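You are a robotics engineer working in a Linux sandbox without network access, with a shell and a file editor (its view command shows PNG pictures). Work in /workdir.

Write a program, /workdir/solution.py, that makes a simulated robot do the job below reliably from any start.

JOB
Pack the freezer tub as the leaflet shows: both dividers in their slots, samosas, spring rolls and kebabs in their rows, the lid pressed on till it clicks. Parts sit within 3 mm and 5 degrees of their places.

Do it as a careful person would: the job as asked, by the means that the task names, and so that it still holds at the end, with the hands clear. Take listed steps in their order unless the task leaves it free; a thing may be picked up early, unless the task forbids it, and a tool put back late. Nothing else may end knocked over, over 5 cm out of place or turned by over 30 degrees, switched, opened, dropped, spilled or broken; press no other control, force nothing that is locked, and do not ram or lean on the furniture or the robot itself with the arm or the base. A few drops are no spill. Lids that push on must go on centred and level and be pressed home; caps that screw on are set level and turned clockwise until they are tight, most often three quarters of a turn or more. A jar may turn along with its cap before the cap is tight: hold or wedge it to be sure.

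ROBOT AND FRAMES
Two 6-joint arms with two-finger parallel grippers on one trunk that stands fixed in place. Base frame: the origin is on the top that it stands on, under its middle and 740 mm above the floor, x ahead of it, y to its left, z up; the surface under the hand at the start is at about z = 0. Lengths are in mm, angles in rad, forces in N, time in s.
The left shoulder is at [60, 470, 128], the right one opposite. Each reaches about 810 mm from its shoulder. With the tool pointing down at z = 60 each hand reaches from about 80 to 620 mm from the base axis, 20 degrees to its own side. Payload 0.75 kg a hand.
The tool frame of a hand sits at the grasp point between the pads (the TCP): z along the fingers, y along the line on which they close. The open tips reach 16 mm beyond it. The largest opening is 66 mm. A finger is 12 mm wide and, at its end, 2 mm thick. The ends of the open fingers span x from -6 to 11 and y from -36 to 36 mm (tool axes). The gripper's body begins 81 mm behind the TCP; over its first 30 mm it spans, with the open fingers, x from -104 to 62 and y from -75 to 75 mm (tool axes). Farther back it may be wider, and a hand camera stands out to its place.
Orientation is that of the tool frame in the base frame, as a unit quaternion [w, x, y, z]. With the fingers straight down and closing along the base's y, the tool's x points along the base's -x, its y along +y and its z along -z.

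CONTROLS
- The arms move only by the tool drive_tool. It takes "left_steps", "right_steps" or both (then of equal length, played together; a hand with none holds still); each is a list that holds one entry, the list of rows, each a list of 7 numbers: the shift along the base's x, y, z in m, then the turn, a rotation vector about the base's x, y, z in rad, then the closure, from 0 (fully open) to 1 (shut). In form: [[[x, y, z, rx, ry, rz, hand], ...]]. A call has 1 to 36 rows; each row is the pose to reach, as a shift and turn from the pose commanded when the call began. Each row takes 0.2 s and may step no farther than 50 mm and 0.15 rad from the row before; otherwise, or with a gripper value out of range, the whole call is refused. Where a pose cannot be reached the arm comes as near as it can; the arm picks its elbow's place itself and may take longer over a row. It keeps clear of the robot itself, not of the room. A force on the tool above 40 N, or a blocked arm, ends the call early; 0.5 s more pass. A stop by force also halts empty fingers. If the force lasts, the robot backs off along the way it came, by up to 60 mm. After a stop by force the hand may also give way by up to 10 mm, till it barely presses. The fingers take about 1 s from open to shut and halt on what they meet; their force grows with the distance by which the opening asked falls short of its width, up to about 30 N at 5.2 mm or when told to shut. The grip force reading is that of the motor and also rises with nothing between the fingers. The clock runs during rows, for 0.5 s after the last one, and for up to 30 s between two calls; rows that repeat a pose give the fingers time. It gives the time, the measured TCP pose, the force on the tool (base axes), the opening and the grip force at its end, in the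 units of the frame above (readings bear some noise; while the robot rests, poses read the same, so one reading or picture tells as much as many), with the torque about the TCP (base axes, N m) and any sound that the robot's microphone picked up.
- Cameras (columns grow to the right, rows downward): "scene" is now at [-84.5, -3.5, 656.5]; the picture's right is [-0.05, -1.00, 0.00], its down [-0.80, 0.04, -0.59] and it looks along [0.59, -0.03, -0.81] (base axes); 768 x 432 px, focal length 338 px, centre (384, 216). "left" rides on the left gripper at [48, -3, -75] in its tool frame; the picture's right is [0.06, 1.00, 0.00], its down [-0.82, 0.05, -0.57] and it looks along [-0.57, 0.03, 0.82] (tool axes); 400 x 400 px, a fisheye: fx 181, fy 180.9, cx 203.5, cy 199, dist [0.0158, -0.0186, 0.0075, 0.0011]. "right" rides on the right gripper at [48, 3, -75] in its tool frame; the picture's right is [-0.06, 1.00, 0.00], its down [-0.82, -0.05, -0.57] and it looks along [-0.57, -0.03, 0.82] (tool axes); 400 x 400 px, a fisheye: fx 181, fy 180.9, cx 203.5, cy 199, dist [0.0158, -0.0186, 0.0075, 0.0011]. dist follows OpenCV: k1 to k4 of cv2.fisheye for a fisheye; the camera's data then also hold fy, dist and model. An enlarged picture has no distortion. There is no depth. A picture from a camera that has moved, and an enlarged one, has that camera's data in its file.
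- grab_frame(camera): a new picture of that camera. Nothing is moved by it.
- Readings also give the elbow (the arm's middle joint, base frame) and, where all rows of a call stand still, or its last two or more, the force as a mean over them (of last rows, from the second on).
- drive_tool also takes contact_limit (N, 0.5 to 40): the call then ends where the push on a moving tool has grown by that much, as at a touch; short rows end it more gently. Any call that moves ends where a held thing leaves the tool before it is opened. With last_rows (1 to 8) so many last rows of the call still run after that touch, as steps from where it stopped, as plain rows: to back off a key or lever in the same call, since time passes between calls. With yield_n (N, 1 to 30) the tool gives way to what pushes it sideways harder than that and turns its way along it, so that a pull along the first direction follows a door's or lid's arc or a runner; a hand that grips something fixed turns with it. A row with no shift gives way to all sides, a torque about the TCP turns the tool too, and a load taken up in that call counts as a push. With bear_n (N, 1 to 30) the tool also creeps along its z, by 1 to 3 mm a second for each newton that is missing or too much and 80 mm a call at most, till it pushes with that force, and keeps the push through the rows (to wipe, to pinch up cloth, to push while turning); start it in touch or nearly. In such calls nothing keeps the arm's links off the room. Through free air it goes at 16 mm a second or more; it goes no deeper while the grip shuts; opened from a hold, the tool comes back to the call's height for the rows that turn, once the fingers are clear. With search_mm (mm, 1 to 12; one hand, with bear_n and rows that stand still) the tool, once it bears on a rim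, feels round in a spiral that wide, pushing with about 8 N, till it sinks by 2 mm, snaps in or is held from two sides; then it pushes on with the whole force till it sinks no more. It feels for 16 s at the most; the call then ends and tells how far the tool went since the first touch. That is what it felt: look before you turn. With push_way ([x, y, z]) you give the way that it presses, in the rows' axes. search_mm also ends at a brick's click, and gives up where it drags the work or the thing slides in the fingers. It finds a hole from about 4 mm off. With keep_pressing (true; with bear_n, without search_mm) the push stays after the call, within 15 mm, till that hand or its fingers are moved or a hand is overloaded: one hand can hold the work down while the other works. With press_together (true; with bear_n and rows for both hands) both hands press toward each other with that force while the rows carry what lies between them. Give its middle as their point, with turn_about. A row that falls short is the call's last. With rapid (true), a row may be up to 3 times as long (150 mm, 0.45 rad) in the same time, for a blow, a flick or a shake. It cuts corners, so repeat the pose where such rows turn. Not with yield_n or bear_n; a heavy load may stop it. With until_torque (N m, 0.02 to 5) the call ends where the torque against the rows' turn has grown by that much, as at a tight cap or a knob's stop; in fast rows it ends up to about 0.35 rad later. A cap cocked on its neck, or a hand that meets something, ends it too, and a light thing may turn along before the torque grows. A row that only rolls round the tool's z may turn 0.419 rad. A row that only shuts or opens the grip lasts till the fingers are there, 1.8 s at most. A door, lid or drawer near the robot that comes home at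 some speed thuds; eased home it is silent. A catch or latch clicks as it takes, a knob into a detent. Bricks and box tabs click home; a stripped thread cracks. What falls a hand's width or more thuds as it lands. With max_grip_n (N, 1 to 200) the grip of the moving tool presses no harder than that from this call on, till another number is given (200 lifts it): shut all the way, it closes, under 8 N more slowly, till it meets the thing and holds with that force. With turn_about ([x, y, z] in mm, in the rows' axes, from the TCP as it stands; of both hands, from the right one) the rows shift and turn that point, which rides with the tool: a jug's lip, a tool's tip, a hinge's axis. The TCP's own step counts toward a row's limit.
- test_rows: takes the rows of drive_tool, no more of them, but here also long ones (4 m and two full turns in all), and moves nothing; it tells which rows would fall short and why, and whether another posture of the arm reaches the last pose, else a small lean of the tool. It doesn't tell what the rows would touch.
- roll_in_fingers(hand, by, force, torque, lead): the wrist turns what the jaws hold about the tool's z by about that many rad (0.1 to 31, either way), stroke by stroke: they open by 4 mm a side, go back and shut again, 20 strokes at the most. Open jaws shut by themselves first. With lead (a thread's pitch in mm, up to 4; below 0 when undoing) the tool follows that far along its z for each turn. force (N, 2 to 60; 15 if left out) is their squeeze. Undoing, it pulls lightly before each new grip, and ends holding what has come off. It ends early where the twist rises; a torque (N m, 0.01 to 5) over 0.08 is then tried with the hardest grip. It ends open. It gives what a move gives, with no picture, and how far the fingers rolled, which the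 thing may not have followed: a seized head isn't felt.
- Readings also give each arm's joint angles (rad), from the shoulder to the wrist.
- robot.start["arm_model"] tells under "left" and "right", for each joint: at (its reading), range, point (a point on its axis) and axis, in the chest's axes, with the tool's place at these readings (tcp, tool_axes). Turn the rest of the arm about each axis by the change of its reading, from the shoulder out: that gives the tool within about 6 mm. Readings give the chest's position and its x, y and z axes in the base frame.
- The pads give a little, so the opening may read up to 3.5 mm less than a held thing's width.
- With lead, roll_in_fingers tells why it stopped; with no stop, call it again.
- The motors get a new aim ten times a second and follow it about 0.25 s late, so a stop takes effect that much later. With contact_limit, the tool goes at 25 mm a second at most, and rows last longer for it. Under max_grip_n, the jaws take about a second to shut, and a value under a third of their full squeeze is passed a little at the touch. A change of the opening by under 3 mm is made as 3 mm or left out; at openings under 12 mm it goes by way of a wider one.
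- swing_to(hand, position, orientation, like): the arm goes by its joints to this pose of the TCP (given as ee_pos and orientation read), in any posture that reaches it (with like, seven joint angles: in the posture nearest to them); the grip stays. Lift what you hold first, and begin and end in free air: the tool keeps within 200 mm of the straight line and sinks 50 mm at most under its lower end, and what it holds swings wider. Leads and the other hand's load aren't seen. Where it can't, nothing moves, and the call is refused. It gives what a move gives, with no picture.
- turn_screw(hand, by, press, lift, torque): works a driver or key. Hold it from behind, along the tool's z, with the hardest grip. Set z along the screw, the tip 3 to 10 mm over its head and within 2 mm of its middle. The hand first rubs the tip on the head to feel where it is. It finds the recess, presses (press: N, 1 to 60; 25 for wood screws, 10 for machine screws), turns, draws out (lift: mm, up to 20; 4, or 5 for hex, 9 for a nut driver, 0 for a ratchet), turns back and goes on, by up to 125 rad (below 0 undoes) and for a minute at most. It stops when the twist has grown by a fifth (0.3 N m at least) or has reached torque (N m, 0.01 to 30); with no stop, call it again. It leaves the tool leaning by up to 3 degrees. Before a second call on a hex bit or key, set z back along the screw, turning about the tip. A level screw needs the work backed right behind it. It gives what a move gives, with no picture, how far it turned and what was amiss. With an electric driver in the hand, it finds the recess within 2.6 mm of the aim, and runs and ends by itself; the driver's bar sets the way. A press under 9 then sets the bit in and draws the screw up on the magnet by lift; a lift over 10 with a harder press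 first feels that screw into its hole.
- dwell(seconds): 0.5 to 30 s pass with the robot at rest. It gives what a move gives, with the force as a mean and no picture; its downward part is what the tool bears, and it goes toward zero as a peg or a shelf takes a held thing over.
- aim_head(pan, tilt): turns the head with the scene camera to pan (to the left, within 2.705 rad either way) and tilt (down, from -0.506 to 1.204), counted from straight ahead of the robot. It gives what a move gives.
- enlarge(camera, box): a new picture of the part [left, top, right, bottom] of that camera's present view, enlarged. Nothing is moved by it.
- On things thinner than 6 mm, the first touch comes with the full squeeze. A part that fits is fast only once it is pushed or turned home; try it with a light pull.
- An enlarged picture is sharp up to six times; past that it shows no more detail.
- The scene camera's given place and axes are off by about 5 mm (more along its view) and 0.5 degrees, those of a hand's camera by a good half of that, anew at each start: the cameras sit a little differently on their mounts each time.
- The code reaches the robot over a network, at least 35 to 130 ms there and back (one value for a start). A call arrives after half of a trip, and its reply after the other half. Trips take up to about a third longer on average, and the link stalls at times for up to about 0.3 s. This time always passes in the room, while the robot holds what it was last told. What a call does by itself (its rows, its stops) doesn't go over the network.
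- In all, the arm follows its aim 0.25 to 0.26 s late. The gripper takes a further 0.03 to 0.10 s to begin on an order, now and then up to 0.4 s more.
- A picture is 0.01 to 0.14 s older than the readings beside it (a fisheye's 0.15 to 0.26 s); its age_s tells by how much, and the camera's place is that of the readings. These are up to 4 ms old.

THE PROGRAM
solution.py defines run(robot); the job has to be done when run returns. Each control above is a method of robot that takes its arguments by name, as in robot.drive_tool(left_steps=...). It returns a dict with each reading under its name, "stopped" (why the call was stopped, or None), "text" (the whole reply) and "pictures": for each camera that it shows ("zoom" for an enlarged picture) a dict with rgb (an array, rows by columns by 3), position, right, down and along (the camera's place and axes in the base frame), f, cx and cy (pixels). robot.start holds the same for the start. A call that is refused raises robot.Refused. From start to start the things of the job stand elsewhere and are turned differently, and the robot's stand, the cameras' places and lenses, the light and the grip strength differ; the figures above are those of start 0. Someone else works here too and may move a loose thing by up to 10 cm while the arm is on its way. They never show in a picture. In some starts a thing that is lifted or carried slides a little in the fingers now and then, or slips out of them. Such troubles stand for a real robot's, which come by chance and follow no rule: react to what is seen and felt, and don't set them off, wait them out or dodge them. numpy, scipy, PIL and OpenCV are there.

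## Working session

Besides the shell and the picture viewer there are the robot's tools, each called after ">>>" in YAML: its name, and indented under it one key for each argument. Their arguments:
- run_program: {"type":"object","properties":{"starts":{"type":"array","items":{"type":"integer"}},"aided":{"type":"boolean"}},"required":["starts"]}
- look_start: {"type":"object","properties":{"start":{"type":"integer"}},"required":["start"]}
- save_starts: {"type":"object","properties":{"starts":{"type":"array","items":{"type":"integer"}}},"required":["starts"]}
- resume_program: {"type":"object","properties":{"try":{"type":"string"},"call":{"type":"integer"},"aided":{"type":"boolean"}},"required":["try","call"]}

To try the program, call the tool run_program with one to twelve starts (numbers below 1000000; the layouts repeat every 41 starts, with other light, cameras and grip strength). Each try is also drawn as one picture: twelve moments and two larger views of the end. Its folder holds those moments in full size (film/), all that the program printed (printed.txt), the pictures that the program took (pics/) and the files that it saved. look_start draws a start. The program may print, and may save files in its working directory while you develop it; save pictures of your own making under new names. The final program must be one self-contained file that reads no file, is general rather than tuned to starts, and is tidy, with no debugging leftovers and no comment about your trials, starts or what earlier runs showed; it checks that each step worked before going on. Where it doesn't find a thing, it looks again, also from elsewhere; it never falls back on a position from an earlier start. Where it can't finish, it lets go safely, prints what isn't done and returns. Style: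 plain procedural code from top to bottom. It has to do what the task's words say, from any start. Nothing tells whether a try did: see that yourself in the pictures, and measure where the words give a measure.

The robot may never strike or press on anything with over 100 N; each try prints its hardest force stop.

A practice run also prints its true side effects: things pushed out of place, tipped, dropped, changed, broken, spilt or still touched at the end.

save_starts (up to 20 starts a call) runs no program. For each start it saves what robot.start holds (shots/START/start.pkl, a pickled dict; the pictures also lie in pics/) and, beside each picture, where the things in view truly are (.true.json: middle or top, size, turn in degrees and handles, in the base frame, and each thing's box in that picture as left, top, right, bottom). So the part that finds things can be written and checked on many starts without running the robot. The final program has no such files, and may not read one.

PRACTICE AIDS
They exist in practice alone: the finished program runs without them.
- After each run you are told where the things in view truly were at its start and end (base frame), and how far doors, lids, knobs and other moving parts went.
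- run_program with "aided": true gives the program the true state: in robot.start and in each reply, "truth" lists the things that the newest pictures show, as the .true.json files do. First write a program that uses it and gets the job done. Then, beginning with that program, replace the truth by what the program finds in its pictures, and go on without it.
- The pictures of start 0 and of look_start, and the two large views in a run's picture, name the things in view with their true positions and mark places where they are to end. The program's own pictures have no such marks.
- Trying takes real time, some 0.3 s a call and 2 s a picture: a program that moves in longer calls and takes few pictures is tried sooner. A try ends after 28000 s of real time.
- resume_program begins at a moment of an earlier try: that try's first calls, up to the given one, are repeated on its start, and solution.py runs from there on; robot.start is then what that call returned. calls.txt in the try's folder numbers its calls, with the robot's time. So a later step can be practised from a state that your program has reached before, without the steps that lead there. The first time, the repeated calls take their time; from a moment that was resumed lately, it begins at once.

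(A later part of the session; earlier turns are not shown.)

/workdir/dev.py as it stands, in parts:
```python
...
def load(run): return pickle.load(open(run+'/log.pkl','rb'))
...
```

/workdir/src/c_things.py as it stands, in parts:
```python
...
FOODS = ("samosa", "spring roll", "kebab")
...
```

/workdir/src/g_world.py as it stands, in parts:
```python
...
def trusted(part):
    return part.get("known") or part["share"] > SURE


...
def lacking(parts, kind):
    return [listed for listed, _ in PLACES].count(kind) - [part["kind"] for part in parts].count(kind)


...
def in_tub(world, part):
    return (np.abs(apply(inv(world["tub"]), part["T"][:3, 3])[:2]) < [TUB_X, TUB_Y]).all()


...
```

```bash
cd /workdir && cat src/i_act.py
```

```text
# ---------------------------------------------------------------- taking a part and putting it down

SQUEEZE = {"divider": 200, "lid": 200, "samosa": 3, "spring roll": 3, "kebab": 3}
DIVIDER_ENDS = np.array([(-105, 0, 0), (105, 0, 0)])
VIEW = {"divider": (30, 20, -60), "lid": (35, 0, -110)}
HELD_SPREAD = dict.fromkeys(FOODS, (3, 0.5, 2, 0.02, 0.04, 0.04, 0.03)) | {
    "divider": (0.3, 0.5, 0.3, 0.006, 0.02, 0.015, 0.2), "lid": (2, 1, 2, 0.02, 0.04, 0.02, 1e-4)}


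def part_picture(robot, arm, kind, T, margin):
    if kind not in FOODS:
        return hand_picture(robot, arm)
    return close_up(robot, arm, apply(T, SHAPES[kind] * (1 + margin / 25)))


def sight_part(robot, world, move):
    """Hover over a part and measure it by the reckoning of that arm. None if it is not there."""
    arm, part, T = move["arm"], move["part"], move["start"]
    view = T @ move["grasp"]["tool"] @ flat_pose(*VIEW.get(part["kind"], (0, 0, -55)))
    if not travel(robot, arm, within_reach(arm, view, 590)):
        return None
    picture = part_picture(robot, arm, part["kind"], T, 20)
    seen = measure(world, picture, part["kind"], T, 9, part)
    note("  seen", seen["share"], difference(seen["T"], T) * DEG); show("seen", picture, part["kind"], seen["T"])  #D
    if part["kind"] in FOODS:
        turn = 0 if part["kind"] == "kebab" else yaw_of(seen["T"]) - yaw_of(T)
        seen["T"][:3, :3] = about_z(turn) @ T[:3, :3]
    return seen["T"] if seen["share"] > 0.55 else None


def approach(robot, world, move, T, tool):
    """Bring the fingers down to a part at T along the tool's axis, unless they are off that line or the part has gone."""
    arm, part = move["arm"], move["part"]
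    set_opening(robot, arm, move["opening"], rows=2)
    if not (follow(robot, arm, straight(arm, backed(tool, 26))) and settle(robot, arm, backed(tool, 26), 1.5, 3.0, 3)):
        return False
    picture = part_picture(robot, arm, part["kind"], T, 10)
    seen = measure(world, picture, part["kind"], T, 4, part)
    note("  again", seen["share"], difference(seen["T"], T) * DEG); show("again", picture, part["kind"], seen["T"])  #D
    if seen["share"] < 0.3 or norm((seen["T"] - T)[:2, 3]) > 6:
        return False
    if follow(robot, arm, straight(arm, backed(tool, 1), 7)):
        settle(robot, arm, tool, 0.8, 1.0, 3)
    miss = difference(tool, arm["tool"])
    note("  approach", miss * DEG)  #D
    return not arm["stopped"] and norm(miss[:2]) < 2.2 and abs(miss[2]) < 3.5


def let_go(robot, move, opening):
    arm = move["arm"]
    set_opening(robot, arm, min(FULL_OPENING, opening), rows=3)
    follow(robot, arm, straight(arm, backed(arm["tool"], 55), 8))


def take(robot, world, move):
    """Grasp a part; the move then holds the part's pose in the tool's frame."""
    arm, grasp = move["arm"], move["grasp"]
    T = sight_part(robot, world, move)
    if T is None:
        return False
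    if approach(robot, world, move, T, backed(T @ grasp["tool"], -4 if "edges" in grasp else 0)):
        set_opening(robot, arm, max(0, grasp["width"] - 12), 12 if "edges" in grasp else SQUEEZE[move["part"]["kind"]], rows=3)
        note("  gripped", arm["opening"], "of", grasp["width"], arm["reply"][arm["name"] + "_grasp_force"])  #D
        if holding(arm) and abs(arm["opening"] - grasp["width"] + 1.5) < 4.5 + 0.05 * grasp["width"]:
            move["origin"], move["held"] = arm["tool"], inv(arm["tool"]) @ T
            move["held"][1, 3] = inv(grasp["tool"])[1, 3]
            return True
    let_go(robot, move, move["opening"])
    return False


def regrasp(robot, world, move):
    """Change from a divider's edges to its faces: meanwhile the other hand holds it by one end and turns it upright."""
    arm, helper, part = move["arm"], move["helper"], move["part"]
    T, tool = meeting(arm, move["held"])
    if not (travel(robot, arm, tool, 150) and settle(robot, arm, tool, 2, 2)):
        return False
    T = arm["tool"] @ inv(tool) @ T
    tool = min((T @ END_GRASP @ flat_pose(0, 0, 0, turn) for turn in (0, np.pi)), key=lambda tool: strain(helper, tool))
    set_opening(robot, helper, 34)
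    if travel(robot, helper, backed(tool, 60)) and follow(robot, helper, straight(helper, tool)):
        set_opening(robot, helper, 0, rows=3)
    note("  helper", difference(tool, helper["tool"]) * DEG, helper["opening"], helper["force"], arm["force"])  #D
    keeping = dict(move, arm=helper, grasp={"tool": END_GRASP, "width": 3.0}, held=inv(tool) @ T, origin=raised(tool, -40), opening=14)
    if holding(helper) and helper["opening"] < 6:
        let_go(robot, move, 55)
        follow(robot, arm, straight(arm, backed(arm["tool"], 40)))
        tool = min((tool @ flat_pose(0, 0, 0, turn) for turn in (-np.pi / 2, np.pi / 2)), key=lambda tool: strain(helper, tool))
        follow(robot, helper, straight(helper, tool))
        part["T"] = right_way_up(helper["tool"] @ keeping["held"])
        for _ in range(3):
            onward = plan_move(world, [arm], part, move["goal"])
            note_move(0, onward)  #D
            if onward and holding(helper) and take(robot, world, onward):
                let_go(robot, keeping, 30)
                park(robot, helper)
                move.update(onward)
                return True
        park(robot, arm)
        move.update(keeping)
    else:
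        let_go(robot, keeping, 34)
        park(robot, helper)
    return False


def sight_tub(picture, world):
    """What carries a pose in the world over to the reckoning of the arm that took this picture of the tub, or None."""
    spread, tub = np.array([3, 3, 1.5, 0.005, 0.005, 0.012]), world["tub"]
    foods = [block(apply(part["T"], SHAPES[part["kind"]])) for part in world["parts"] if part["kind"] in FOODS and in_tub(world, part)]
    picture = dict(picture, blocks=picture["blocks"] + foods)
    views, places = [(picture, tub_outline)], [tub]
    for part in world["parts"]:
        if part["kind"] == "divider" and part.get("seated"):
            views.append((with_walls(world, picture, part), outline_of("divider")))
            places.append(min((tub @ place for _, place in PLACES[:2]), key=lambda T: norm((T - part["T"])[:3, 3])))
    x, share = align(views, lambda x: [inv(nudged(picture["eye"], x * spread)) @ T for T in places], np.zeros(6), (7, 5, 3, 2, 1.5))
    note("  tub", share, difference(picture["eye"] @ inv(nudged(picture["eye"], x * spread)) @ tub, tub) * DEG); show("tub", picture, "tub", picture["eye"] @ inv(nudged(picture["eye"], x * spread)) @ tub)  #D
    return picture["eye"] @ inv(nudged(picture["eye"], x * spread)) if share > 0.5 else None


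def sight_held(picture, move):
    """A held part's pose in the tool's frame: it may have slid and turned between the pads, which squash a food."""
    arm, kind, held = move["arm"], move["part"]["kind"], move["held"]
    camera, spread = inv(arm["mount"]), np.array(HELD_SPREAD[kind])
    squash = min(1.0, (arm["opening"] + 0.5) / move["grasp"]["width"]) if kind in FOODS else 1.0
    if kind == "divider":
        pitched = [nudged(held, [0, 0, 0, 0, pitch, 0]) for pitch in rad(np.arange(-14, 14.1, 0.5))]
        ends = np.dstack(np.meshgrid(np.r_[100:107:2, 112:119:2] * -np.sign(held[0, 0]), np.arange(-3, 3.1), 18.0))
        teal = [sample(cue(picture, "teal"), project(picture, apply(camera @ T, ends))).max(0) for T in pitched]
        held = pitched[np.argmax(np.array(teal) @ np.repeat([1, -1], 4))]

    def placed(x):
        return [camera @ np.diag([1, squash + x[6] * spread[6], 1, 1]) @ nudged(held, x[:6] * spread[:6])]

    x, share = align([(picture, outline_of(kind))], placed, np.zeros(7), (8, 6, 4, 3, 2, 1.5, 1))
    return nudged(held, x[:6] * spread[:6]), share


def line_up(robot, world, move, hover):
    """Hover near the goal and look at the tub and the held part. Returns the goal by the arm's reckoning, or None."""
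    arm, kind = move["arm"], move["part"]["kind"]
    for _ in range(2):
        if not travel(robot, arm, flat_pose(*hover) @ move["goal"] @ inv(move["held"]), 110 if kind in FOODS else 125):
            return None
        picture = hand_picture(robot, arm)
        close = part_picture(robot, arm, kind, arm["tool"] @ move["held"], 10) if kind in FOODS else picture
        before = move["held"]  #D
        move["held"], share = sight_held(close, move)
        note("  held", share, difference(move["held"], before) * DEG, arm["opening"]); show("held", close, kind, arm["tool"] @ move["held"])  #D
        if share < 0.3 or not holding(arm):
            return None
        if move.get("aside"):
            return move["goal"]
        if kind in FOODS:
            picture["blocks"] += [block(apply(arm["tool"] @ move["held"], SHAPES[kind]))]
        shift = sight_tub(picture, world)
        if shift is not None:
            return shift @ move["goal"]
        place = inv(world["tub"]) @ move["goal"]
        travel(robot, arm, pose(arm["tool"][:3, :3], (330, SIDE[arm["name"]] * 400, 200)))
        find_tub(robot, world)
        move["goal"] = world["tub"] @ place
    return None


def put_food(robot, world, move):
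    arm, kind = move["arm"], move["part"]["kind"]
    goal = line_up(robot, world, move, (0, 0, 48))
    if goal is None:
        return False
    lying = goal @ move["grasp"]["tool"] @ move["held"]
    turn = 0 if kind == "kebab" else wrap(yaw_of(goal) - yaw_of(lying))
    lying = pose(about_z(turn) @ lying[:3, :3], goal[:3, 3])
    lying = raised(lying, apply(goal, SHAPES[kind])[:, 2].min() - apply(lying, SHAPES[kind])[:, 2].min() + move["drop"])
    tool = lying @ inv(move["held"])
    above = raised(tool, 46 - move["drop"])
    if not follow(robot, arm, straight(arm, above) + straight(arm, raised(tool, 1), 8, above)):
        return False
    settle(robot, arm, tool)
    note("  release", difference(tool, arm["tool"]) * DEG, "tilt", np.degrees(tilt_of(lying)), arm["force"])  #D
    let_go(robot, move, max(arm["opening"], move["grasp"]["width"]) + RELEASE_PLAY)
    return True


def feel_for_slots(robot, world, move, tool, radius):
    """Wriggle the held divider in past the rim and then past the rails' tops, with a look after each. Says whether it is in.

    An end that catches sticks out farther than was thought, and the divider's pose in the hand is corrected for that.
    """
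    arm = move["arm"]
    for top, bottom, turns in ((40, 29, 4), (29, 22, 2)):
        if not wriggle(robot, arm, tool, top, bottom, radius, turns):
            return False
        picture = hand_picture(robot, arm)
        held, shift = sight_held(picture, move)[0], sight_tub(picture, world)
        if shift is None:
            return False
        ends = apply(inv(shift @ move["goal"]) @ arm["tool"] @ held, DIVIDER_ENDS)
        note("  ends", ends[:, 1], ends[:, 2], rel("teal divider"))  #D
        slope = ends[1, 2] - ends[0, 2]
        if abs(slope) > 9:
            move["held"] = move["held"] @ flat_pose(1.8 * np.sign(slope), 0, 0)
        if abs(slope) > 9 or np.abs(ends[:, 1]).max() > 3.5:
            return False
        radius = 1.5
    return ends[:, 2].mean() < 30


def put_divider(robot, world, move):
    """Bring a divider into its slots, and push it down only once it is seen to be in both."""
    arm = move["arm"]
    move["origin"] = raised(move["goal"], 27) @ inv(move["held"])
    for attempt in range(5):
        goal = line_up(robot, world, move, (-20, 0, 52))
        if goal is None:
            break
        tool = flat_pose(-0.6, 0, 0) @ goal @ inv(move["held"])
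        if not (follow(robot, arm, straight(arm, raised(tool, 48), 6)) and follow(robot, arm, straight(arm, raised(tool, 42), 4))):
            break
        settle(robot, arm, raised(tool, 41))
        note("  hover", difference(raised(tool, 41), arm["tool"]) * DEG, rel("teal divider"))  #D
        if feel_for_slots(robot, world, move, tool, 2.0 + 0.2 * attempt):
            follow(robot, arm, straight(arm, raised(tool, -4), 4))
            note("  down", difference(tool, arm["tool"]) * DEG, arm["force"], rel("teal divider"))  #D
            if (arm["tool"] - tool)[2, 3] < 11:
                let_go(robot, move, 14)
                return True
        follow(robot, arm, straight(arm, raised(arm["tool"], 55 - (arm["tool"] - tool)[2, 3]), 5))
    return False


def put_lid(robot, world, move):
    """Lay the lid on the rim and press on its knob, harder and harder, till it snaps on."""
    arm = move["arm"]
    for attempt in range(3):
        goal = line_up(robot, world, move, (0, 0, 44))
        if goal is None:
            break
        tool, arm["heard"] = goal @ inv(move["held"]), ""
        if not follow(robot, arm, straight(arm, raised(tool, 13), 6)):
            break
        settle(robot, arm, raised(tool, 12))
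        note("  hover", difference(raised(tool, 12), arm["tool"]) * DEG, rel("clear lid"))  #D
        wriggle(robot, arm, tool, 11, 0, 1.5 * attempt, 1 + attempt)
        for depth in range(7, 44, 4):
            if arm["heard"] or not follow(robot, arm, straight(arm, raised(tool, -depth), 3)):
                break
            note("  down", depth, difference(tool, arm["tool"]) * DEG, arm["force"], rel("clear lid"))  #D
        if "snap" in arm["heard"] or "click" in arm["heard"]:
            follow(robot, arm, [arm["q"]])
            let_go(robot, move, 30)
            return True
        follow(robot, arm, straight(arm, raised(tool, 45), 6))
    return False


PUT = dict.fromkeys(FOODS, put_food) | {"divider": put_divider, "lid": put_lid}


def put_back(robot, move):
    """Set down a part that could not be placed, if it is still in the hand."""
    arm = move["arm"]
    arm["stopped"] = None
    if holding(arm):
        travel(robot, arm, within_reach(arm, raised(move["origin"], 45), 592))
        wriggle(robot, arm, move["origin"], 40, 2, 2.5 if move["part"]["kind"] == "divider" else 0, 3)
        let_go(robot, move, move["opening"])


def slide(robot, world, move):
    """Slide a samosa to its goal."""
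    arm, grasp, way = move["arm"], move["grasp"]["tool"], move["way"]
    start = sight_part(robot, world, move)
    shift = None if start is None else sight_tub(hand_picture(robot, arm), world)
    if shift is None:
        return False
    goal = shift @ move["goal"]
    ahead, aside = apply(inv(goal), start[:3, 3])[:2]
    done = approach(robot, world, move, start, goal @ flat_pose(ahead - 5 * way, aside, 0) @ grasp)
    if done:
        follow(robot, arm, straight(arm, goal @ flat_pose(-way, 0, 0) @ grasp, 2.5))
        settle(robot, arm, goal @ grasp, 0.5, 2.0, 3)
        note("  pushed", difference(goal @ grasp, arm["tool"]) * DEG)  #D
        follow(robot, arm, straight(arm, goal @ flat_pose(-5 * way, 0, 1) @ grasp, 3))
    let_go(robot, move, move["opening"])
    return done


def park(robot, arm):
    arm["stopped"] = None
    travel(robot, arm, rest_pose(arm))
    set_opening(robot, arm, FULL_OPENING)
    with contextlib.suppress(robot.Refused):
        swing(robot, arm, rest_pose(arm))


def look_down(robot, arm, spots, height):
    """Pictures from above those of these spots that the arm reaches; it parks after them."""
    arm["stopped"] = None
    follow(robot, arm, straight(arm, within_reach(arm, raised(arm["tool"], max(0, 110 - arm["tool"][2, 3])), 592)))
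    set_opening(robot, arm, FULL_OPENING)
    tools = [within_reach(arm, pose(pointing_down(), (x, y, height))) for x, y in spots]
    pictures = [dict(hand_picture(robot, arm), range=300) for T in tools if strain(arm, raised(T, -45)) < 5 and travel(robot, arm, T)]
    park(robot, arm)
    return pictures


def inspect(robot, world, arm, part):
    """Find out how a part lies after a move. A food that simply rests on what is under it is left to the scene camera."""
    kind, spot = part["kind"], part["T"][:2, 3]
    pictures = look_down(robot, arm, spot + [(-30, -80), (-120, 0), (40, 0), (-30, 80)], 150)
    find_tub(robot, world)
    pictures.insert(0, scene_picture(robot, world["scene"], box_points(spot[0] + [-220, 220], spot[1] + [-240, 240], (0, 60))))
    pictures = [with_walls(world, picture, part) for picture in pictures if cue(picture, MATERIAL[kind]).any()]
    fit = fit_fallen(pictures, kind, part["T"])
    if fit["share"] < 0.8:
        fit = max(fit, search_fallen(world, pictures, part), key=lambda fit: fit["share"])
    resting = kind in FOODS and (np.abs((at_rest(world, kind, fit["T"]) - fit["T"])[2]) < [0.2, 0.2, 0.2, 4.5]).all()
    part.update(fit, known=fit["share"] > 0.5 and not resting)
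    note("  inspect", fit["share"], "resting" * int(resting), fit["T"][:3, 3], np.degrees([yaw_of(fit["T"]), tilt_of(fit["T"])]), [(o["centre"], o["yaw"], o["tilt"]) for o in TAP.truth or [] if NAMES.get(o["name"], o["name"]) == kind and norm(o["centre"] - fit["T"][:3, 3]) < 35])  #D
    for slot in [world["tub"] @ place for listed, place in PLACES[:2] if listed == kind]:
        ends = np.abs(apply(inv(slot) @ part["T"], DIVIDER_ENDS)) - np.abs(DIVIDER_ENDS)
        if part["known"] and (np.abs(ends) < [10, 4, 9]).all():
            part.update(T=slot, seated=True)


def transfer(robot, world, move):
    if not take(robot, world, move):
        return False
    inject(move)  #D
    follow(robot, move["arm"], straight(move["arm"], raised(move["arm"]["tool"], 45)))
    return ("edges" not in move["grasp"] or regrasp(robot, world, move)) and PUT[move["part"]["kind"]](robot, world, move)


def carry_out(robot, world, move):
    """Make a move and go out of the scene camera's way. A move that fails is noted, so that another is tried."""
    part, kind, done = move["part"], move["part"]["kind"], False
    with contextlib.suppress(robot.Refused):
        done = slide(robot, world, move) if "way" in move else transfer(robot, world, move)
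    if done:
        part.update(T=move["goal"], known=kind == "lid", seated=kind == "lid", last=move)
    else:
        world["failures"].append(move)
        if "held" in move:
            put_back(robot, move)
            part["T"] = move["arm"]["tool"] @ move["held"]
    if kind == "divider" or not done:
        inspect(robot, world, move["arm"], part)
    else:
        park(robot, move["arm"])


def look_around(robot, world, arms, kind):
    """Search from above, with the hands' cameras, for a food that the scene camera does not show well."""
    for arm in arms:
        if lacking([part for part in world["parts"] if part["share"] > SURE], kind):
            spots = np.array([(330, 520), (420, 330), (400, 60), (200, 40), (60, 230)]) * [1, SIDE[arm["name"]]]
            for picture in look_down(robot, arm, spots, 190):
                world["parts"] = distinct(world["parts"] + search(world, picture, kind))
```

```bash
cd /workdir && cat src/j_run.py tap.py cmp.py; cat t50.py t51.py dev.py ed.py
```

```text
# ---------------------------------------------------------------- the job

FAR_SAMOSA, SHORT_OF_WALL = 2, 15.0
MOST_MOVES = 16


def holders(world):
    """For each place in the tub, the part that is at it or nearly so, or None, and how far off that is."""
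    found = []
    for kind, place in PLACES:
        offsets = [(offset(kind, part["T"], world["tub"] @ place), part) for part in world["parts"] if part["kind"] == kind]
        miss, part = min(offsets, key=lambda pair: pair[0], default=(np.inf, None))
        found.append((part, miss) if miss < 10 else (None, np.inf))
    return found


def next_job(world, first_open):
    """The place to work on and the parts that may go there. What lies astray in the tub goes first."""
    held = [part for part, _ in holders(world)]
    loose = [part for part in world["parts"] if all(part is not other for other in held)]
    astray = max([part for part in loose if in_tub(world, part)], key=lambda part: part["T"][2, 3], default=None)
    if astray:
        return next(number for number, (kind, _) in enumerate(PLACES) if kind == astray["kind"] and not held[number]), [astray]
    return first_open, [held[first_open]] if held[first_open] else [part for part in loose if part["kind"] == PLACES[first_open][0]]


def choose_slide(world, arms, part, goal, allowed):
    """Push a samosa that lies in line toward its place, first not quite and then by what was missing.

    One that has gone too far or has drifted to a side is drawn back, toward the other side.
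    """
    ahead, aside = apply(inv(goal), part["T"][:3, 3])[:2]
    last = part.get("last", {})
    if tilt_of(part["T"]) > rad(12) or abs(aside) > 12 or ahead < -25:
        return None
    if ahead < -1 and abs(aside) < allowed - 0.3 and abs(wrap(yaw_of(part["T"]) - yaw_of(goal), 2 * np.pi / 3)) < rad(12):
        arms, aim = ([last["arm"]], min(2.5, last["aim"] - ahead)) if "aim" in last else (arms, -1.0)
        move = plan_slide(world, arms, part, goal @ flat_pose(aim, 0, 0), 1)
        return move and dict(move, aim=aim)
    short = goal @ flat_pose(1 - SHORT_OF_WALL, np.clip(-0.6 * aside, -1.2, 1.2), 0)
    return plan_slide(world, arms, part, short, -1) if ahead > -9 else None


def choose_move(world, arms, parts, number, allowed):
    """The next move toward a place. The fingers have no room at the far samosa's, so that one is set down short and pushed."""
    kind, goal = PLACES[number][0], world["tub"] @ PLACES[number][1]
    if number == FAR_SAMOSA:
        if len(parts) == 1 and (move := choose_slide(world, arms, parts[0], goal, allowed)):
            return move
        goal = goal @ flat_pose(-SHORT_OF_WALL, 0, 0)
    moves = [plan_move(world, arms, part, goal) for part in parts if tilt_of(part["T"]) < rad(8) or kind not in FOODS]
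    moves += [plan_pickup(world, arms, part, goal) for part in parts if tilt_of(part["T"]) > rad(30) and kind == "divider"]
    move = min(filter(None, moves), key=lambda move: move["cost"], default=None)
    if kind in FOODS and (not move or move["cost"] > 13):
        for part in parts:
            relay = plan_relay(world, arms, part, goal)
            if relay and (not move or relay["onward"] + 2.5 < move["cost"]):
                return relay
    return move


def pack(robot, world, arms):
    """Fill the places in the leaflet's order, looking after each move. Returns the numbers of those that stay open."""
    tries, allowed = [0] * len(PLACES), [1.8] * len(PLACES)
    while not any(part["kind"] == "lid" and part.get("seated") for part in world["parts"]):
        survey(robot, world)
        keep(arms, world); report(world, tries)  #D
        misses = [miss for _, miss in holders(world)]
        allowed = [max(limit, 2.4) if miss <= limit else limit for miss, limit in zip(misses, allowed)]
        todo = [number for number, miss in enumerate(misses) if miss > allowed[number] or number == len(PLACES) - 1]
        for part in world["parts"]:
            if part["kind"] != "lid" and len(todo) == 1:
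                part["known"] = True
        number, parts = next_job(world, todo[0])
        if not any(part["share"] > SURE or part.get("known") for part in parts):
            look_around(robot, world, arms, PLACES[number][0])
            number, parts = next_job(world, todo[0])
        parts = [part for part in parts if part["share"] > SURE or part.get("known")] or parts
        if stop_here(number): return summary(world, tries)  #D
        if tries[number] >= MOST_MOVES:
            summary(world, tries)  #D
            return todo
        move = choose_move(world, arms, parts, number, allowed[number])
        note_move(number, move)  #D
        tries[number] += 1 if move else 4
        if move:
            carry_out(robot, world, move)
        if misses[number] < np.inf:
            allowed[number] = min(2.9, allowed[number] + 0.15)
    lid = measure(world, tub_picture(robot, world["scene"], world["tub"]), "lid", world["tub"] @ PLACES[-1][1], 4)
    summary(world, tries)  #D
    return [] if lid["share"] > 0.6 and offset("lid", lid["T"], world["tub"] @ PLACES[-1][1]) < 5 else [len(PLACES) - 1]


def run(robot):
    arms = [new_arm(robot, name) for name in SIDE]
    world = look_at_table(robot, 0.0, 1.0, 0) or look_at_table(robot, -0.15, 0.9, 10) or look_at_table(robot, 0.15, 1.05, -10)
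    if not world or not all(calibrate(robot, world, arm) for arm in arms):
        print("Nothing is done: the tub could not be made out.")
        return
    todo = pack(robot, world, arms)
    print("Not done: " + ", ".join(PLACES[number][0] for number in todo) if todo else "The tub is packed and closed.")


# ---- development only
import pickle,time,traceback
DEG=np.array([1,1,1,57.3,57.3,57.3])
np.set_printoptions(precision=1,suppress=True,linewidth=170)
def note(*a):
    with open('notes.txt','a') as f: print('%4d'%(len(TAP.log)-1),*[round(float(v),2) if isinstance(v,(float,np.floating)) else v for v in a],file=f)
def show(name,p,kind,T):
    im=np.ascontiguousarray(p['rgb']).copy()
    outline=tub_outline if kind=='tub' else outline_of(kind)
    for _,e in outline(inv(p['eye'])@T):
        P=apply(T,e[:,:3]);h=hidden(p['eye'][:3,3],P,p['blocks'],1)
        for q,hh in zip(pixels_of(p,P),h):
            if abs(q).max()<3000: cv2.circle(im,tuple(int(v) for v in q.round()),1,(0,0,255) if hh else (255,0,0),-1)
    cv2.imwrite('v%04d_%s.jpg'%(len(TAP.log)-1,name),im[...,::-1])
def keep(*a):
    thin=lambda d:{k:v for k,v in d.items() if not(isinstance(v,np.ndarray) and v.size>5000 and k!='rgb')}
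    arms,world=a
    arms=[dict(x,lens=dict(thin(x['lens']),rgb=np.zeros((400,400,0))),reply=TAP.thin(x['reply'])) for x in arms]
    pickle.dump((arms,dict(world,scene=dict(thin(world['scene']),rgb=np.zeros((432,768,0))))),open('state%04d.pkl'%(len(TAP.log)-1),'wb'))
class Tap:
    def __init__(s,robot): s.r=robot;s.start=robot.start;s.Refused=robot.Refused;s.log=[('start',{},s.thin(robot.start))];s.truth=robot.start.get('truth');s.n=0
    def thin(s,r): return dict(r,pictures={k:{a:b for a,b in v.items() if a!='rgb'} for k,v in r.get('pictures',{}).items()})
    def __getattr__(s,name):
        def call(**kw):
            try: r=getattr(s.r,name)(**kw)
            except s.Refused as e:
                s.log.append((name,kw,{'refused':str(e)}));raise
            s.log.append((name,kw,s.thin(r)))
            if r.get('truth'): s.truth=r['truth']
            if r.get('pictures'): s.n+=1
            if r.get('stopped'): note('   STOPPED',r['stopped'][:110])
            for k in r:
                if k=='heard' and r[k]: note('   SOUND',r[k])
            return r
        return call
_run=run
def run(robot):
    global TAP
    TAP=Tap(robot)
    try: _run(TAP)
    except Exception: print(traceback.format_exc()[-1200:])
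    finally: pickle.dump(TAP.log,open('log.pkl','wb'));print('calls',len(TAP.log),'pics',TAP.n,'cpu',round(time.process_time()))


INJ={'left':0,'rows':None}
CONFIG=dict(drop={},stop=99)
def stop_here(number): return number>CONFIG['stop']
def inject(move):
    """let the part fall after a random number of rows"""
    kind=move['part']['kind']
    if 'rng' not in INJ: INJ['rng']=np.random.default_rng(int(abs(sum(TAP.start['left_joint angles'])*1e4+TAP.start['head pan, tilt'][0]*1e5))+CONFIG.get('seed',0));INJ['n']={}
    n=INJ['n'][kind]=INJ['n'].get(kind,0)+1
    INJ['rows']=None
    if n in CONFIG['drop'].get(kind,()): INJ['rows']=int(INJ['rng'].integers(*CONFIG.get('rows',(3,26))));INJ['arm']=move['arm']
_send=send
def send(robot,arm,commands,**options):
    if INJ['rows'] is not None and arm is INJ['arm']:
        if len(commands)<=INJ['rows']: INJ['rows']-=len(commands)
        else:
            k,INJ['rows']=INJ['rows'],None
            c=arm['closure']
            if k: _send(robot,arm,commands[:k],**options)
            arm['closure']=max(0,1-(arm['opening']+9)/66);_send(robot,arm,[arm['command']]*4)
            arm['closure']=c;_send(robot,arm,[arm['command']]*4)
            arm['stopped']='the held thing left the tool';note('   DROPPED',arm['tool'][:3,3],arm['opening'])
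            return False
    return _send(robot,arm,commands,**options)
_holders=holders
def holders(world):
    return [({},0) if n in CONFIG.get('skip',()) else h for n,h in enumerate(_holders(world))]


# ---- development only
NAMES={'teal divider':'divider','clear lid':'lid','freezer tub':'tub'}
def true_T(o):
    k=NAMES.get(o['name'],o['name']);c=o['centre'];y=rad(o['yaw']);flip=o.get('tilt',0)>90
    if k=='samosa': return flat_pose(*c,y+(-1 if flip else 1)*np.pi/2)@flat_pose(-7.9,0,0)
    if k=='tub': return flat_pose(c[0],c[1],c[2]-21,y+np.pi/2)
    if k=='lid': return flat_pose(c[0],c[1],c[2]-14.5,y+np.pi/2)
    return flat_pose(*c,y)
def versus(part,truth,tub):
    tt=[true_T(o) for o in truth if o['name']=='freezer tub'];bias=(tub-tt[0])[:3,3]*[1,1,0] if tt else 0
    os_=[o for o in truth if NAMES.get(o['name'],o['name'])==part['kind']]
    if not os_: return None
    o=min(os_,key=lambda o:norm(true_T(o)[:3,3]+bias-part['T'][:3,3]));T=true_T(o)
    dy=0 if part['kind']=='kebab' else np.degrees(wrap(yaw_of(part['T'])-yaw_of(T),2*np.pi/SYMMETRY[part['kind']]))
    return np.r_[part['T'][:3,3]-T[:3,3]-bias,dy,np.degrees(tilt_of(part['T'])),o.get('tilt',0)]
LAST={}
def true_errors():
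    truth=[o for l in TAP.log[-3:] for o in l[2].get('truth',[])]
    tt=[true_T(o) for o in truth if o['name']=='freezer tub'];out={}
    for n,(kind,place) in enumerate(PLACES):
        es=[(place_error(kind,place,inv(tt[0])@true_T(o)),o.get('tilt',0)) for o in truth if tt and NAMES.get(o['name'],o['name'])==kind]
        if es: out[n]=min(es,key=lambda e:norm(e[0][:3]))
    return out
def place_error(kind,place,D): return np.r_[(D-place)[:3,3],0 if kind=='kebab' else np.degrees(wrap(yaw_of(D)-yaw_of(place),2*np.pi/SYMMETRY[kind]))]
def report(world,tries):
    te=true_errors()
    for n,(kind,place) in enumerate(PLACES):
        ps=[p for p in world['parts'] if p['kind']==kind]
        if not ps or not tries[n] or offset(kind,inv(world['tub'])@min(ps,key=lambda p:offset(kind,inv(world['tub'])@p['T'],place))['T'],place)>25: continue
        p=min(ps,key=lambda p:offset(kind,inv(world['tub'])@p['T'],place));e=place_error(kind,place,inv(world['tub'])@p['T'])
        key=(tries[n],tuple((e/2.5).round()))
        if n in LAST and LAST[n][0]==tries[n] and norm(LAST[n][1]-e)<1.2: continue
        LAST[n]=(tries[n],e)
        note('    =',n,'true',*te.get(n,()),'scene',e,p['share'])
    for kind in SHAPES:
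        if lacking(world['parts'],kind): note('    LACKING',kind)
def note_move(n,move):
    if not move: return note('MOVE',n,PLACES[n][0],'none')
    note('MOVE',n,PLACES[n][0],move['arm']['name'],'from',move['start'][:3,3],'cost',move['cost'],'drop',move.get('drop'),'lean',np.degrees(tilt_of(move['grasp']['tool'])),*[k for k in('aside',) if move.get(k)],*(['push',move['way'],move.get('aim')] if 'way' in move else []))
def summary(world,tries):
    te=true_errors();print('tries',''.join('%x'%t for t in tries),'worst',max([(round(float(norm(e[0][:2])),1),n) for n,e in te.items()],default=0),max([(round(float(abs(e[0][3])),1),n) for n,e in te.items()],default=0))
def rel(name):
    """true pose of the highest such thing in the tub's frame"""
    t=[o for o in TAP.truth or [] if o['name']==name];u=[o for o in TAP.truth or [] if o['name']=='freezer tub']
    if not(t and u): return None
    o=max(t,key=lambda o:(o['centre'][0]>300,o['centre'][2],-o['centre'][1]))
    return np.r_[(inv(true_T(u[0]))@true_T(o))[:3,3],wrap(o['yaw']-u[0]['yaw'],90),o['tilt']],np.array(u[0]['centre'][:2]+[u[0]['yaw']])
from dev import *
ims=[]
for st,i in ((42,372),(44,548),(45,440),(47,839)):
    R=Rec('runs/028_start%d'%st);arms,w=R.state(i)
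    c={42:(492,140),44:(412,84),45:(502,-58),47:(398,57)}[st]
    print('==',st)
    for p in w['parts']:
        if p['kind'] in FOODS and norm(p['T'][:2,3]-c)<60: print(p['kind'],p['T'][:3,3],np.degrees([yaw_of(p['T']),tilt_of(p['T'])]),round(p['share'],2),p.get('known'))
    print([(o['name'],o['centre'],o['yaw'],o['tilt']) for o in R.L[i-1][2]['truth'] if norm(np.array(o['centre'][:2])-c)<60 and o['name'] in FOODS])
    p=R.pic(i-1);q=pixels_of(p,[[*c,20]])[0].astype(int)
    im=draw(p,[(outline_of(x['kind']),x['T']) for x in w['parts'] if x['kind'] in FOODS],3);ims.append(im[max(0,q[1]-50)*3:(q[1]+50)*3,(q[0]-50)*3:(q[0]+50)*3])
    print([l for l in R.notes if 'inspect' in l[1] and 'array' not in l[1]][2:][:4] if st in (42,44) else '')
sheet(ims,4)
# replay the food inspections of runs offline
from dev import *
import dev;dev.note=lambda *a:0
def cases(pats,only=None):
  for r in sorted(sum([glob.glob(p) for p in pats],[])):
    R=Rec(r)
    for i in R.calls('inspect'):
        mv=[t for j,t in R.notes if j<i and t.startswith('MOVE')][-1]
        kind=[k for k in SHAPES if k in mv][0]
        if kind not in FOODS or (only and (int(r.split('start')[1]),i) not in only): continue
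        arms,w=R.state(i);idx=sorted(k for k in R.files if k<=i)
        hand=[];k=len(idx)-1
        while R.L[idx[k]][1]['camera']=='scene': k-=1
        while 'box' not in R.L[idx[k]][1] and R.L[idx[k]][1]['camera']!='scene' and len(hand)<4 and R.pic(idx[k])['opening']>60: hand.append(dict(R.pic(idx[k]),range=300));k-=1
        frm=np.array(mv.split('from [')[1].split(']')[0].split(),float)
        part=min([p for p in w['parts'] if p['kind']==kind],key=lambda p:norm(p['T'][:3,3]-frm),default={'kind':kind})
        pics=[with_walls(w,p,part) for p in [R.pic(i)]+hand if cue(p,MATERIAL[kind]).any()]
        truth=[o for j in idx[-6:] for o in R.L[j][2].get('truth',[])]
        yield r,i,R,arms,w,part,pics,truth
if __name__=='__main__':
  for r,i,R,arms,w,part,pics,truth in cases(sys.argv[1:]):
    t=time.time();fit=search_fallen(w,pics,part);kind=part['kind']
    tt=[true_T(o) for o in truth if o['name']=='freezer tub'];bias=(w['tub']-tt[0])[:3,3]*[1,1,0]
    o=min([o for o in truth if o['name']==kind],key=lambda o:norm(o['centre']+bias-fit['T'][:3,3]))
    print(r[-2:],i,kind[:6],len(pics),'%.2f'%fit['share'],fit['T'][:3,3].round(),'d',(fit['T'][:3,3]-bias-o['centre']).round(),'tilt %.0f true %d'%(np.degrees(tilt_of(fit['T'])),min(o['tilt'],180-o['tilt'])),'%.0fs'%(time.time()-t),flush=True)
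import pickle,glob,sys,time
import numpy as np
np.set_printoptions(precision=2,suppress=True,linewidth=170)
for f in sorted(glob.glob('/workdir/src/[a-z]_*.py')): exec(compile(open(f).read(),f,'exec'))
def load(run): return pickle.load(open(run+'/log.pkl','rb'))
def save(f,im): cv2.imwrite(f,np.ascontiguousarray(im[...,::-1]))
def given(c):
    u,_,v=np.linalg.svd(np.c_[c['right'],c['down'],c['along']]);return pose(u@v,c['position'])
def draw(p,items,s=1,gain=1):
    im=cv2.resize(np.clip(p['rgb']*float(gain),0,255).astype(np.uint8),None,fx=s,fy=s,interpolation=cv2.INTER_CUBIC)
    for outline,T in items:
        M=inv(p['eye'])@T
        for name,e in outline(M):
            P=apply(T,e[:,:3]);h=hidden(p['eye'][:3,3],P,p['blocks'],1)
            for q,hh in zip(pixels_of(p,P),h):
                if abs(q).max()<3000: cv2.circle(im,tuple(int(v) for v in((q+.5)*s-.5).round()),1,(0,0,255) if hh else (255,0,0),-1)
    return im
def sheet(ims,cols,f='/workdir/tmp/a.png',s=1):
    h=max(i.shape[0] for i in ims);w=max(i.shape[1] for i in ims)
    W=np.zeros((h*((len(ims)+cols-1)//cols),w*cols,3),np.uint8)
    for k,i in enumerate(ims):
        if i.ndim==2: i=np.dstack([np.clip(i*255,0,255).astype(np.uint8)]*3)
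        W[k//cols*h:k//cols*h+i.shape[0],k%cols*w:k%cols*w+i.shape[1]]=i
    save(f,cv2.resize(W,None,fx=s,fy=s,interpolation=cv2.INTER_AREA))
def last(start=None): return sorted(glob.glob('/workdir/runs/*_start%s'%('*' if start is None else start)))[-1]
exec(open('/workdir/cmp.py').read())
class Fake:
    def __init__(s,r):
        s.L=load(r);s.r=r;s.files=sorted(f for f in glob.glob(r+'/pics/*.png') if '/000_' not in f)
        s.P=[dict(next(iter(x['pictures'].values())),rgb=cv2.imread(f)[...,::-1].copy()) for (n,k,x),f in zip([l for l in s.L[1:] if l[2].get('pictures')],s.files)]
    def aim_head(s,**k): pass
    def grab_frame(s,**k): return {'pictures':{'scene':s.P[2]}}
    def enlarge(s,camera,box):
        c=[(np.abs(np.array(k['box'])-box).sum(),i) for i,k in enumerate([l[1] for l in s.L[1:] if l[2].get('pictures')]) if k.get('camera')=='scene' and 'box' in k]
        return {'pictures':{'zoom':s.P[min(c)[1]]}}
class Rec:
    """pictures and readings of a run, by call index"""
    def __init__(s,r):
        s.r=r;s.L=load(r);fs=sorted(f for f in glob.glob(r+'/pics/*.png') if '/000_' not in f)
        fs.sort(key=lambda f:int(f.split('/')[-1].split('_')[0]))
        s.files=dict(zip([i for i,l in enumerate(s.L) if i and l[2].get('pictures')],fs))
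        s.states=sorted(glob.glob(r+'/state*.pkl'))
        s.notes=[(int(l[:4]),l[4:].strip()) for l in open(r+'/notes.txt') if l[:4].strip().isdigit()]
    def state(s,i):
        c=[f for f in s.states if int(f[-8:-4])<=i] or s.states[:1]
        return pickle.load(open(c[-1],'rb'))
    def arm(s,i,name):
        a=[a for a in s.state(i)[0] if a['name']==name][0]
        take_reading(a,[l[2] for l in s.L[:i+1] if name+'_joint angles' in l[2]][-1]);return a
    def pic(s,i):
        n,k,r=s.L[i];p=dict(next(iter(r['pictures'].values())),rgb=cv2.imread(s.files[i])[...,::-1].copy())
        if k['camera']=='scene':
            sc=s.state(i)[1]['scene'];return dict(p,eye=sc['eye'],cast=sc['cast'],range=750,blocks=[])
        a=s.arm(i,k['camera'])
        return dict(p,eye=a['tool']@a['mount'],cast=a['cast'],range=110,q=a['q'],opening=a['opening'],blocks=moved_blocks(a['tool'],hand_blocks(a['opening'])),arm=a)
    def calls(s,word): return [i for i,t in s.notes if t.startswith(word)]
def sub(f,a,b,n=1):
    f='/workdir/src/'+f if not f.startswith('/') else f
    s=open(f).read();assert s.count(a)==n,(f,a,s.count(a));open(f,'w').write(s.replace(a,b))
def cut(f,a,b,new):
    """replace from the start of a up to (not including) b"""
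    f='/workdir/src/'+f if not f.startswith('/') else f
    s=open(f).read();assert s.count(a)==1,(f,a,s.count(a));i=s.index(a);j=s.index(b,i+1) if b else len(s);open(f,'w').write(s[:i]+new+s[j:])
```

```bash
cd /workdir && cat > t52.py <<'EOF'
from dev import *
import collections
seen=collections.OrderedDict()
for r in sorted(glob.glob('runs/02[2-8]_start*')):
    try: L=load(r)
    except Exception: continue
    for i,(n,k,x) in enumerate(L):
        if k.get('camera')=='scene':
            for o in x.get('truth',[]):
                t=min(o.get('tilt',0),180-o.get('tilt',0))
                if o['name'] in FOODS and t>20 and o['centre'][2]<70:
                    key=(r[5:],o['name'],tuple((np.array(o['centre'][:2])/15).round()))
                    seen.setdefault(key,(i,o['centre'],o['yaw'],o['tilt'],o['size']))
for k,v in seen.items(): print(k[:2],*v)
EOF
python t52.py; grep -h gripped runs/027_*/notes.txt | awk '$5>24 && $5<30 {print int($3*2)/2}' | sort -n | uniq -c | tr '\n' ';'
```

```text
('022_start1', 'samosa') 157 [526.0, 256.0, 21.0] 151.0 25 [60.0, 53.0, 21.0]
('022_start1', 'samosa') 273 [524.0, 268.0, 26.0] 94.0 58 [60.0, 53.0, 21.0]
('022_start11', 'samosa') 8 [539.0, 208.0, 13.0] -35.0 30 [60.0, 53.0, 21.0]
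('023_start11', 'samosa') 8 [539.0, 208.0, 13.0] -35.0 30 [60.0, 53.0, 21.0]
('023_start52', 'samosa') 8 [539.0, 208.0, 13.0] -35.0 30 [60.0, 53.0, 21.0]
('024_start11', 'samosa') 8 [539.0, 208.0, 13.0] -35.0 30 [60.0, 53.0, 21.0]
('025_start7', 'spring roll') 8 [541.0, 318.0, 19.0] -55.0 30 [78.0, 27.0, 23.0]
('026_start13', 'kebab') 8 [173.0, 236.0, 18.0] 96.0 45 [41.0, 41.0, 18.0]
('027_start48', 'spring roll') 8 [541.0, 318.0, 19.0] -55.0 30 [78.0, 27.0, 23.0]
('027_start50', 'samosa') 181 [489.0, 96.0, 37.0] 34.0 36 [60.0, 53.0, 21.0]
('027_start51', 'samosa') 8 [541.0, 222.0, 12.0] -176.0 21 [60.0, 53.0, 21.0]
('027_start51', 'samosa') 8 [535.0, 308.0, 13.0] -11.0 33 [60.0, 53.0, 21.0]
('027_start51', 'spring roll') 8 [172.0, 252.0, 21.0] 135.0 21 [78.0, 27.0, 23.0]
('027_start52', 'samosa') 8 [539.0, 208.0, 13.0] -35.0 30 [60.0, 53.0, 21.0]
('027_start54', 'kebab') 8 [173.0, 236.0, 18.0] 96.0 45 [41.0, 41.0, 18.0]
('027_start56', 'kebab') 8 [163.0, 215.0, 15.0] 129.0 24 [41.0, 41.0, 18.0]
('028_start42', 'samosa') 238 [492.0, 140.0, 26.0] 145.0 68 [60.0, 53.0, 21.0]
('028_start43', 'spring roll') 422 [482.0, 115.0, 62.0] 105.0 29 [78.0, 27.0, 23.0]
('028_start44', 'samosa') 263 [416.0, 85.0, 26.0] -58.0 65 [60.0, 53.0, 21.0]
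('028_start44', 'samosa') 472 [412.0, 84.0, 26.0] -71.0 79 [60.0, 53.0, 21.0]
('028_start45', 'spring roll') 8 [538.0, 255.0, 19.0] 55.0 38 [78.0, 27.0, 23.0]
('028_start45', 'spring roll') 436 [502.0, -58.0, 30.0] -90.0 90 [78.0, 27.0, 23.0]
('028_start47', 'spring roll') 441 [398.0, 57.0, 42.0] 0.0 43 [78.0, 27.0, 23.0]
('028_start47', 'spring roll') 504 [306.0, 101.0, 57.0] 90.0 24 [78.0, 27.0, 23.0]
('028_start56', 'kebab') 8 [163.0, 215.0, 15.0] 129.0 24 [41.0, 41.0, 18.0]
('028_start58', 'samosa') 292 [233.0, 206.0, 25.0] -130.0 32 [60.0, 53.0, 21.0]
('028_start58', 'samosa') 350 [174.0, 100.0, 20.0] 20.0 155 [60.0, 53.0, 21.0]
('028_start59', 'samosa') 8 [545.0, 277.0, 13.0] -46.0 26 [60.0, 53.0, 21.0]
      1 21;      3 21.5;      2 22;      3 22.5;     13 23;      2 23.5;     18 24;     15 24.5;      6 25;
```

```bash
cd /workdir && cat > t53.py <<'EOF'
from dev import *
sh={k:[] for k in FOODS}
for r in sorted(glob.glob('runs/02[78]_start*')):
    out=[]
    for f in sorted(glob.glob(r+'/state*.pkl')):
        arms,w=pickle.load(open(f,'rb'))
        for k in FOODS:
            ps=[p for p in w['parts'] if p['kind']==k]
            if r[5:8]=='027': sh[k]+=[(p['share'],in_tub(w,p)) for p in ps]
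            n=lacking(list(filter(trusted,ps)),k)
            if n: out.append('%s:%s%s'%(f[-8:-4].lstrip('0'),k[:2],[round(p['share'],2) for p in ps if not trusted(p)]))
    print(r[5:],' '.join(out)[:400].replace('np.float64',''))
for k in FOODS:
    a=np.array(sh[k]);print(k,np.percentile(a[a[:,1]>0,0],[0,1,5,50]),np.percentile(a[a[:,1]==0,0],[0,1,5,50]))
EOF
python t53.py
```

```text
027_start46 
027_start47 188:sp[(0.7)]
027_start48 
027_start49 
027_start50 183:sa[(0.65)] 202:sa[(0.63)] 228:sa[(0.63)] 252:sa[(0.6)] 282:sa[(0.63)] 311:sa[(0.67)] 339:sa[(0.62)] 365:sa[(0.63)] 391:sa[(0.65)] 419:sa[(0.63)] 444:sa[(0.6)] 470:sa[(0.62)] 496:sa[(0.62)] 522:sa[(0.65)] 550:sa[(0.6)] 576:sa[(0.63)] 602
027_start51 75:sa[(0.58)] 116:sa[(0.67)] 158:sa[(0.67)] 280:sa[(0.7)]
027_start52 74:sa[(0.68)]
027_start53 
027_start54 
027_start55 
027_start56 
027_start57 
028_start41 
028_start42 
028_start43 
028_start44 
028_start45 
028_start47 445:sp[] 473:sp[(0.53)] 508:sp[] 534:sp[] 559:sp[] 600:sp[] 654:sp[] 692:sp[] 733:sp[] 785:sp[(0.53)] 839:sp[] 858:sp[]
028_start50 
028_start56 
028_start58 
028_start59 186:sa[(0.68)] 216:sa[(0.68)] 289:sa[(0.7)]
samosa [0.82 0.83 0.87 0.97] [0.58 0.6  0.63 1.  ]
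spring roll [0.78 0.8  0.85 0.97] [0.7  0.75 0.83 1.  ]
kebab [0.72 0.72 0.75 0.85] [0.8  0.82 0.85 0.98]
```

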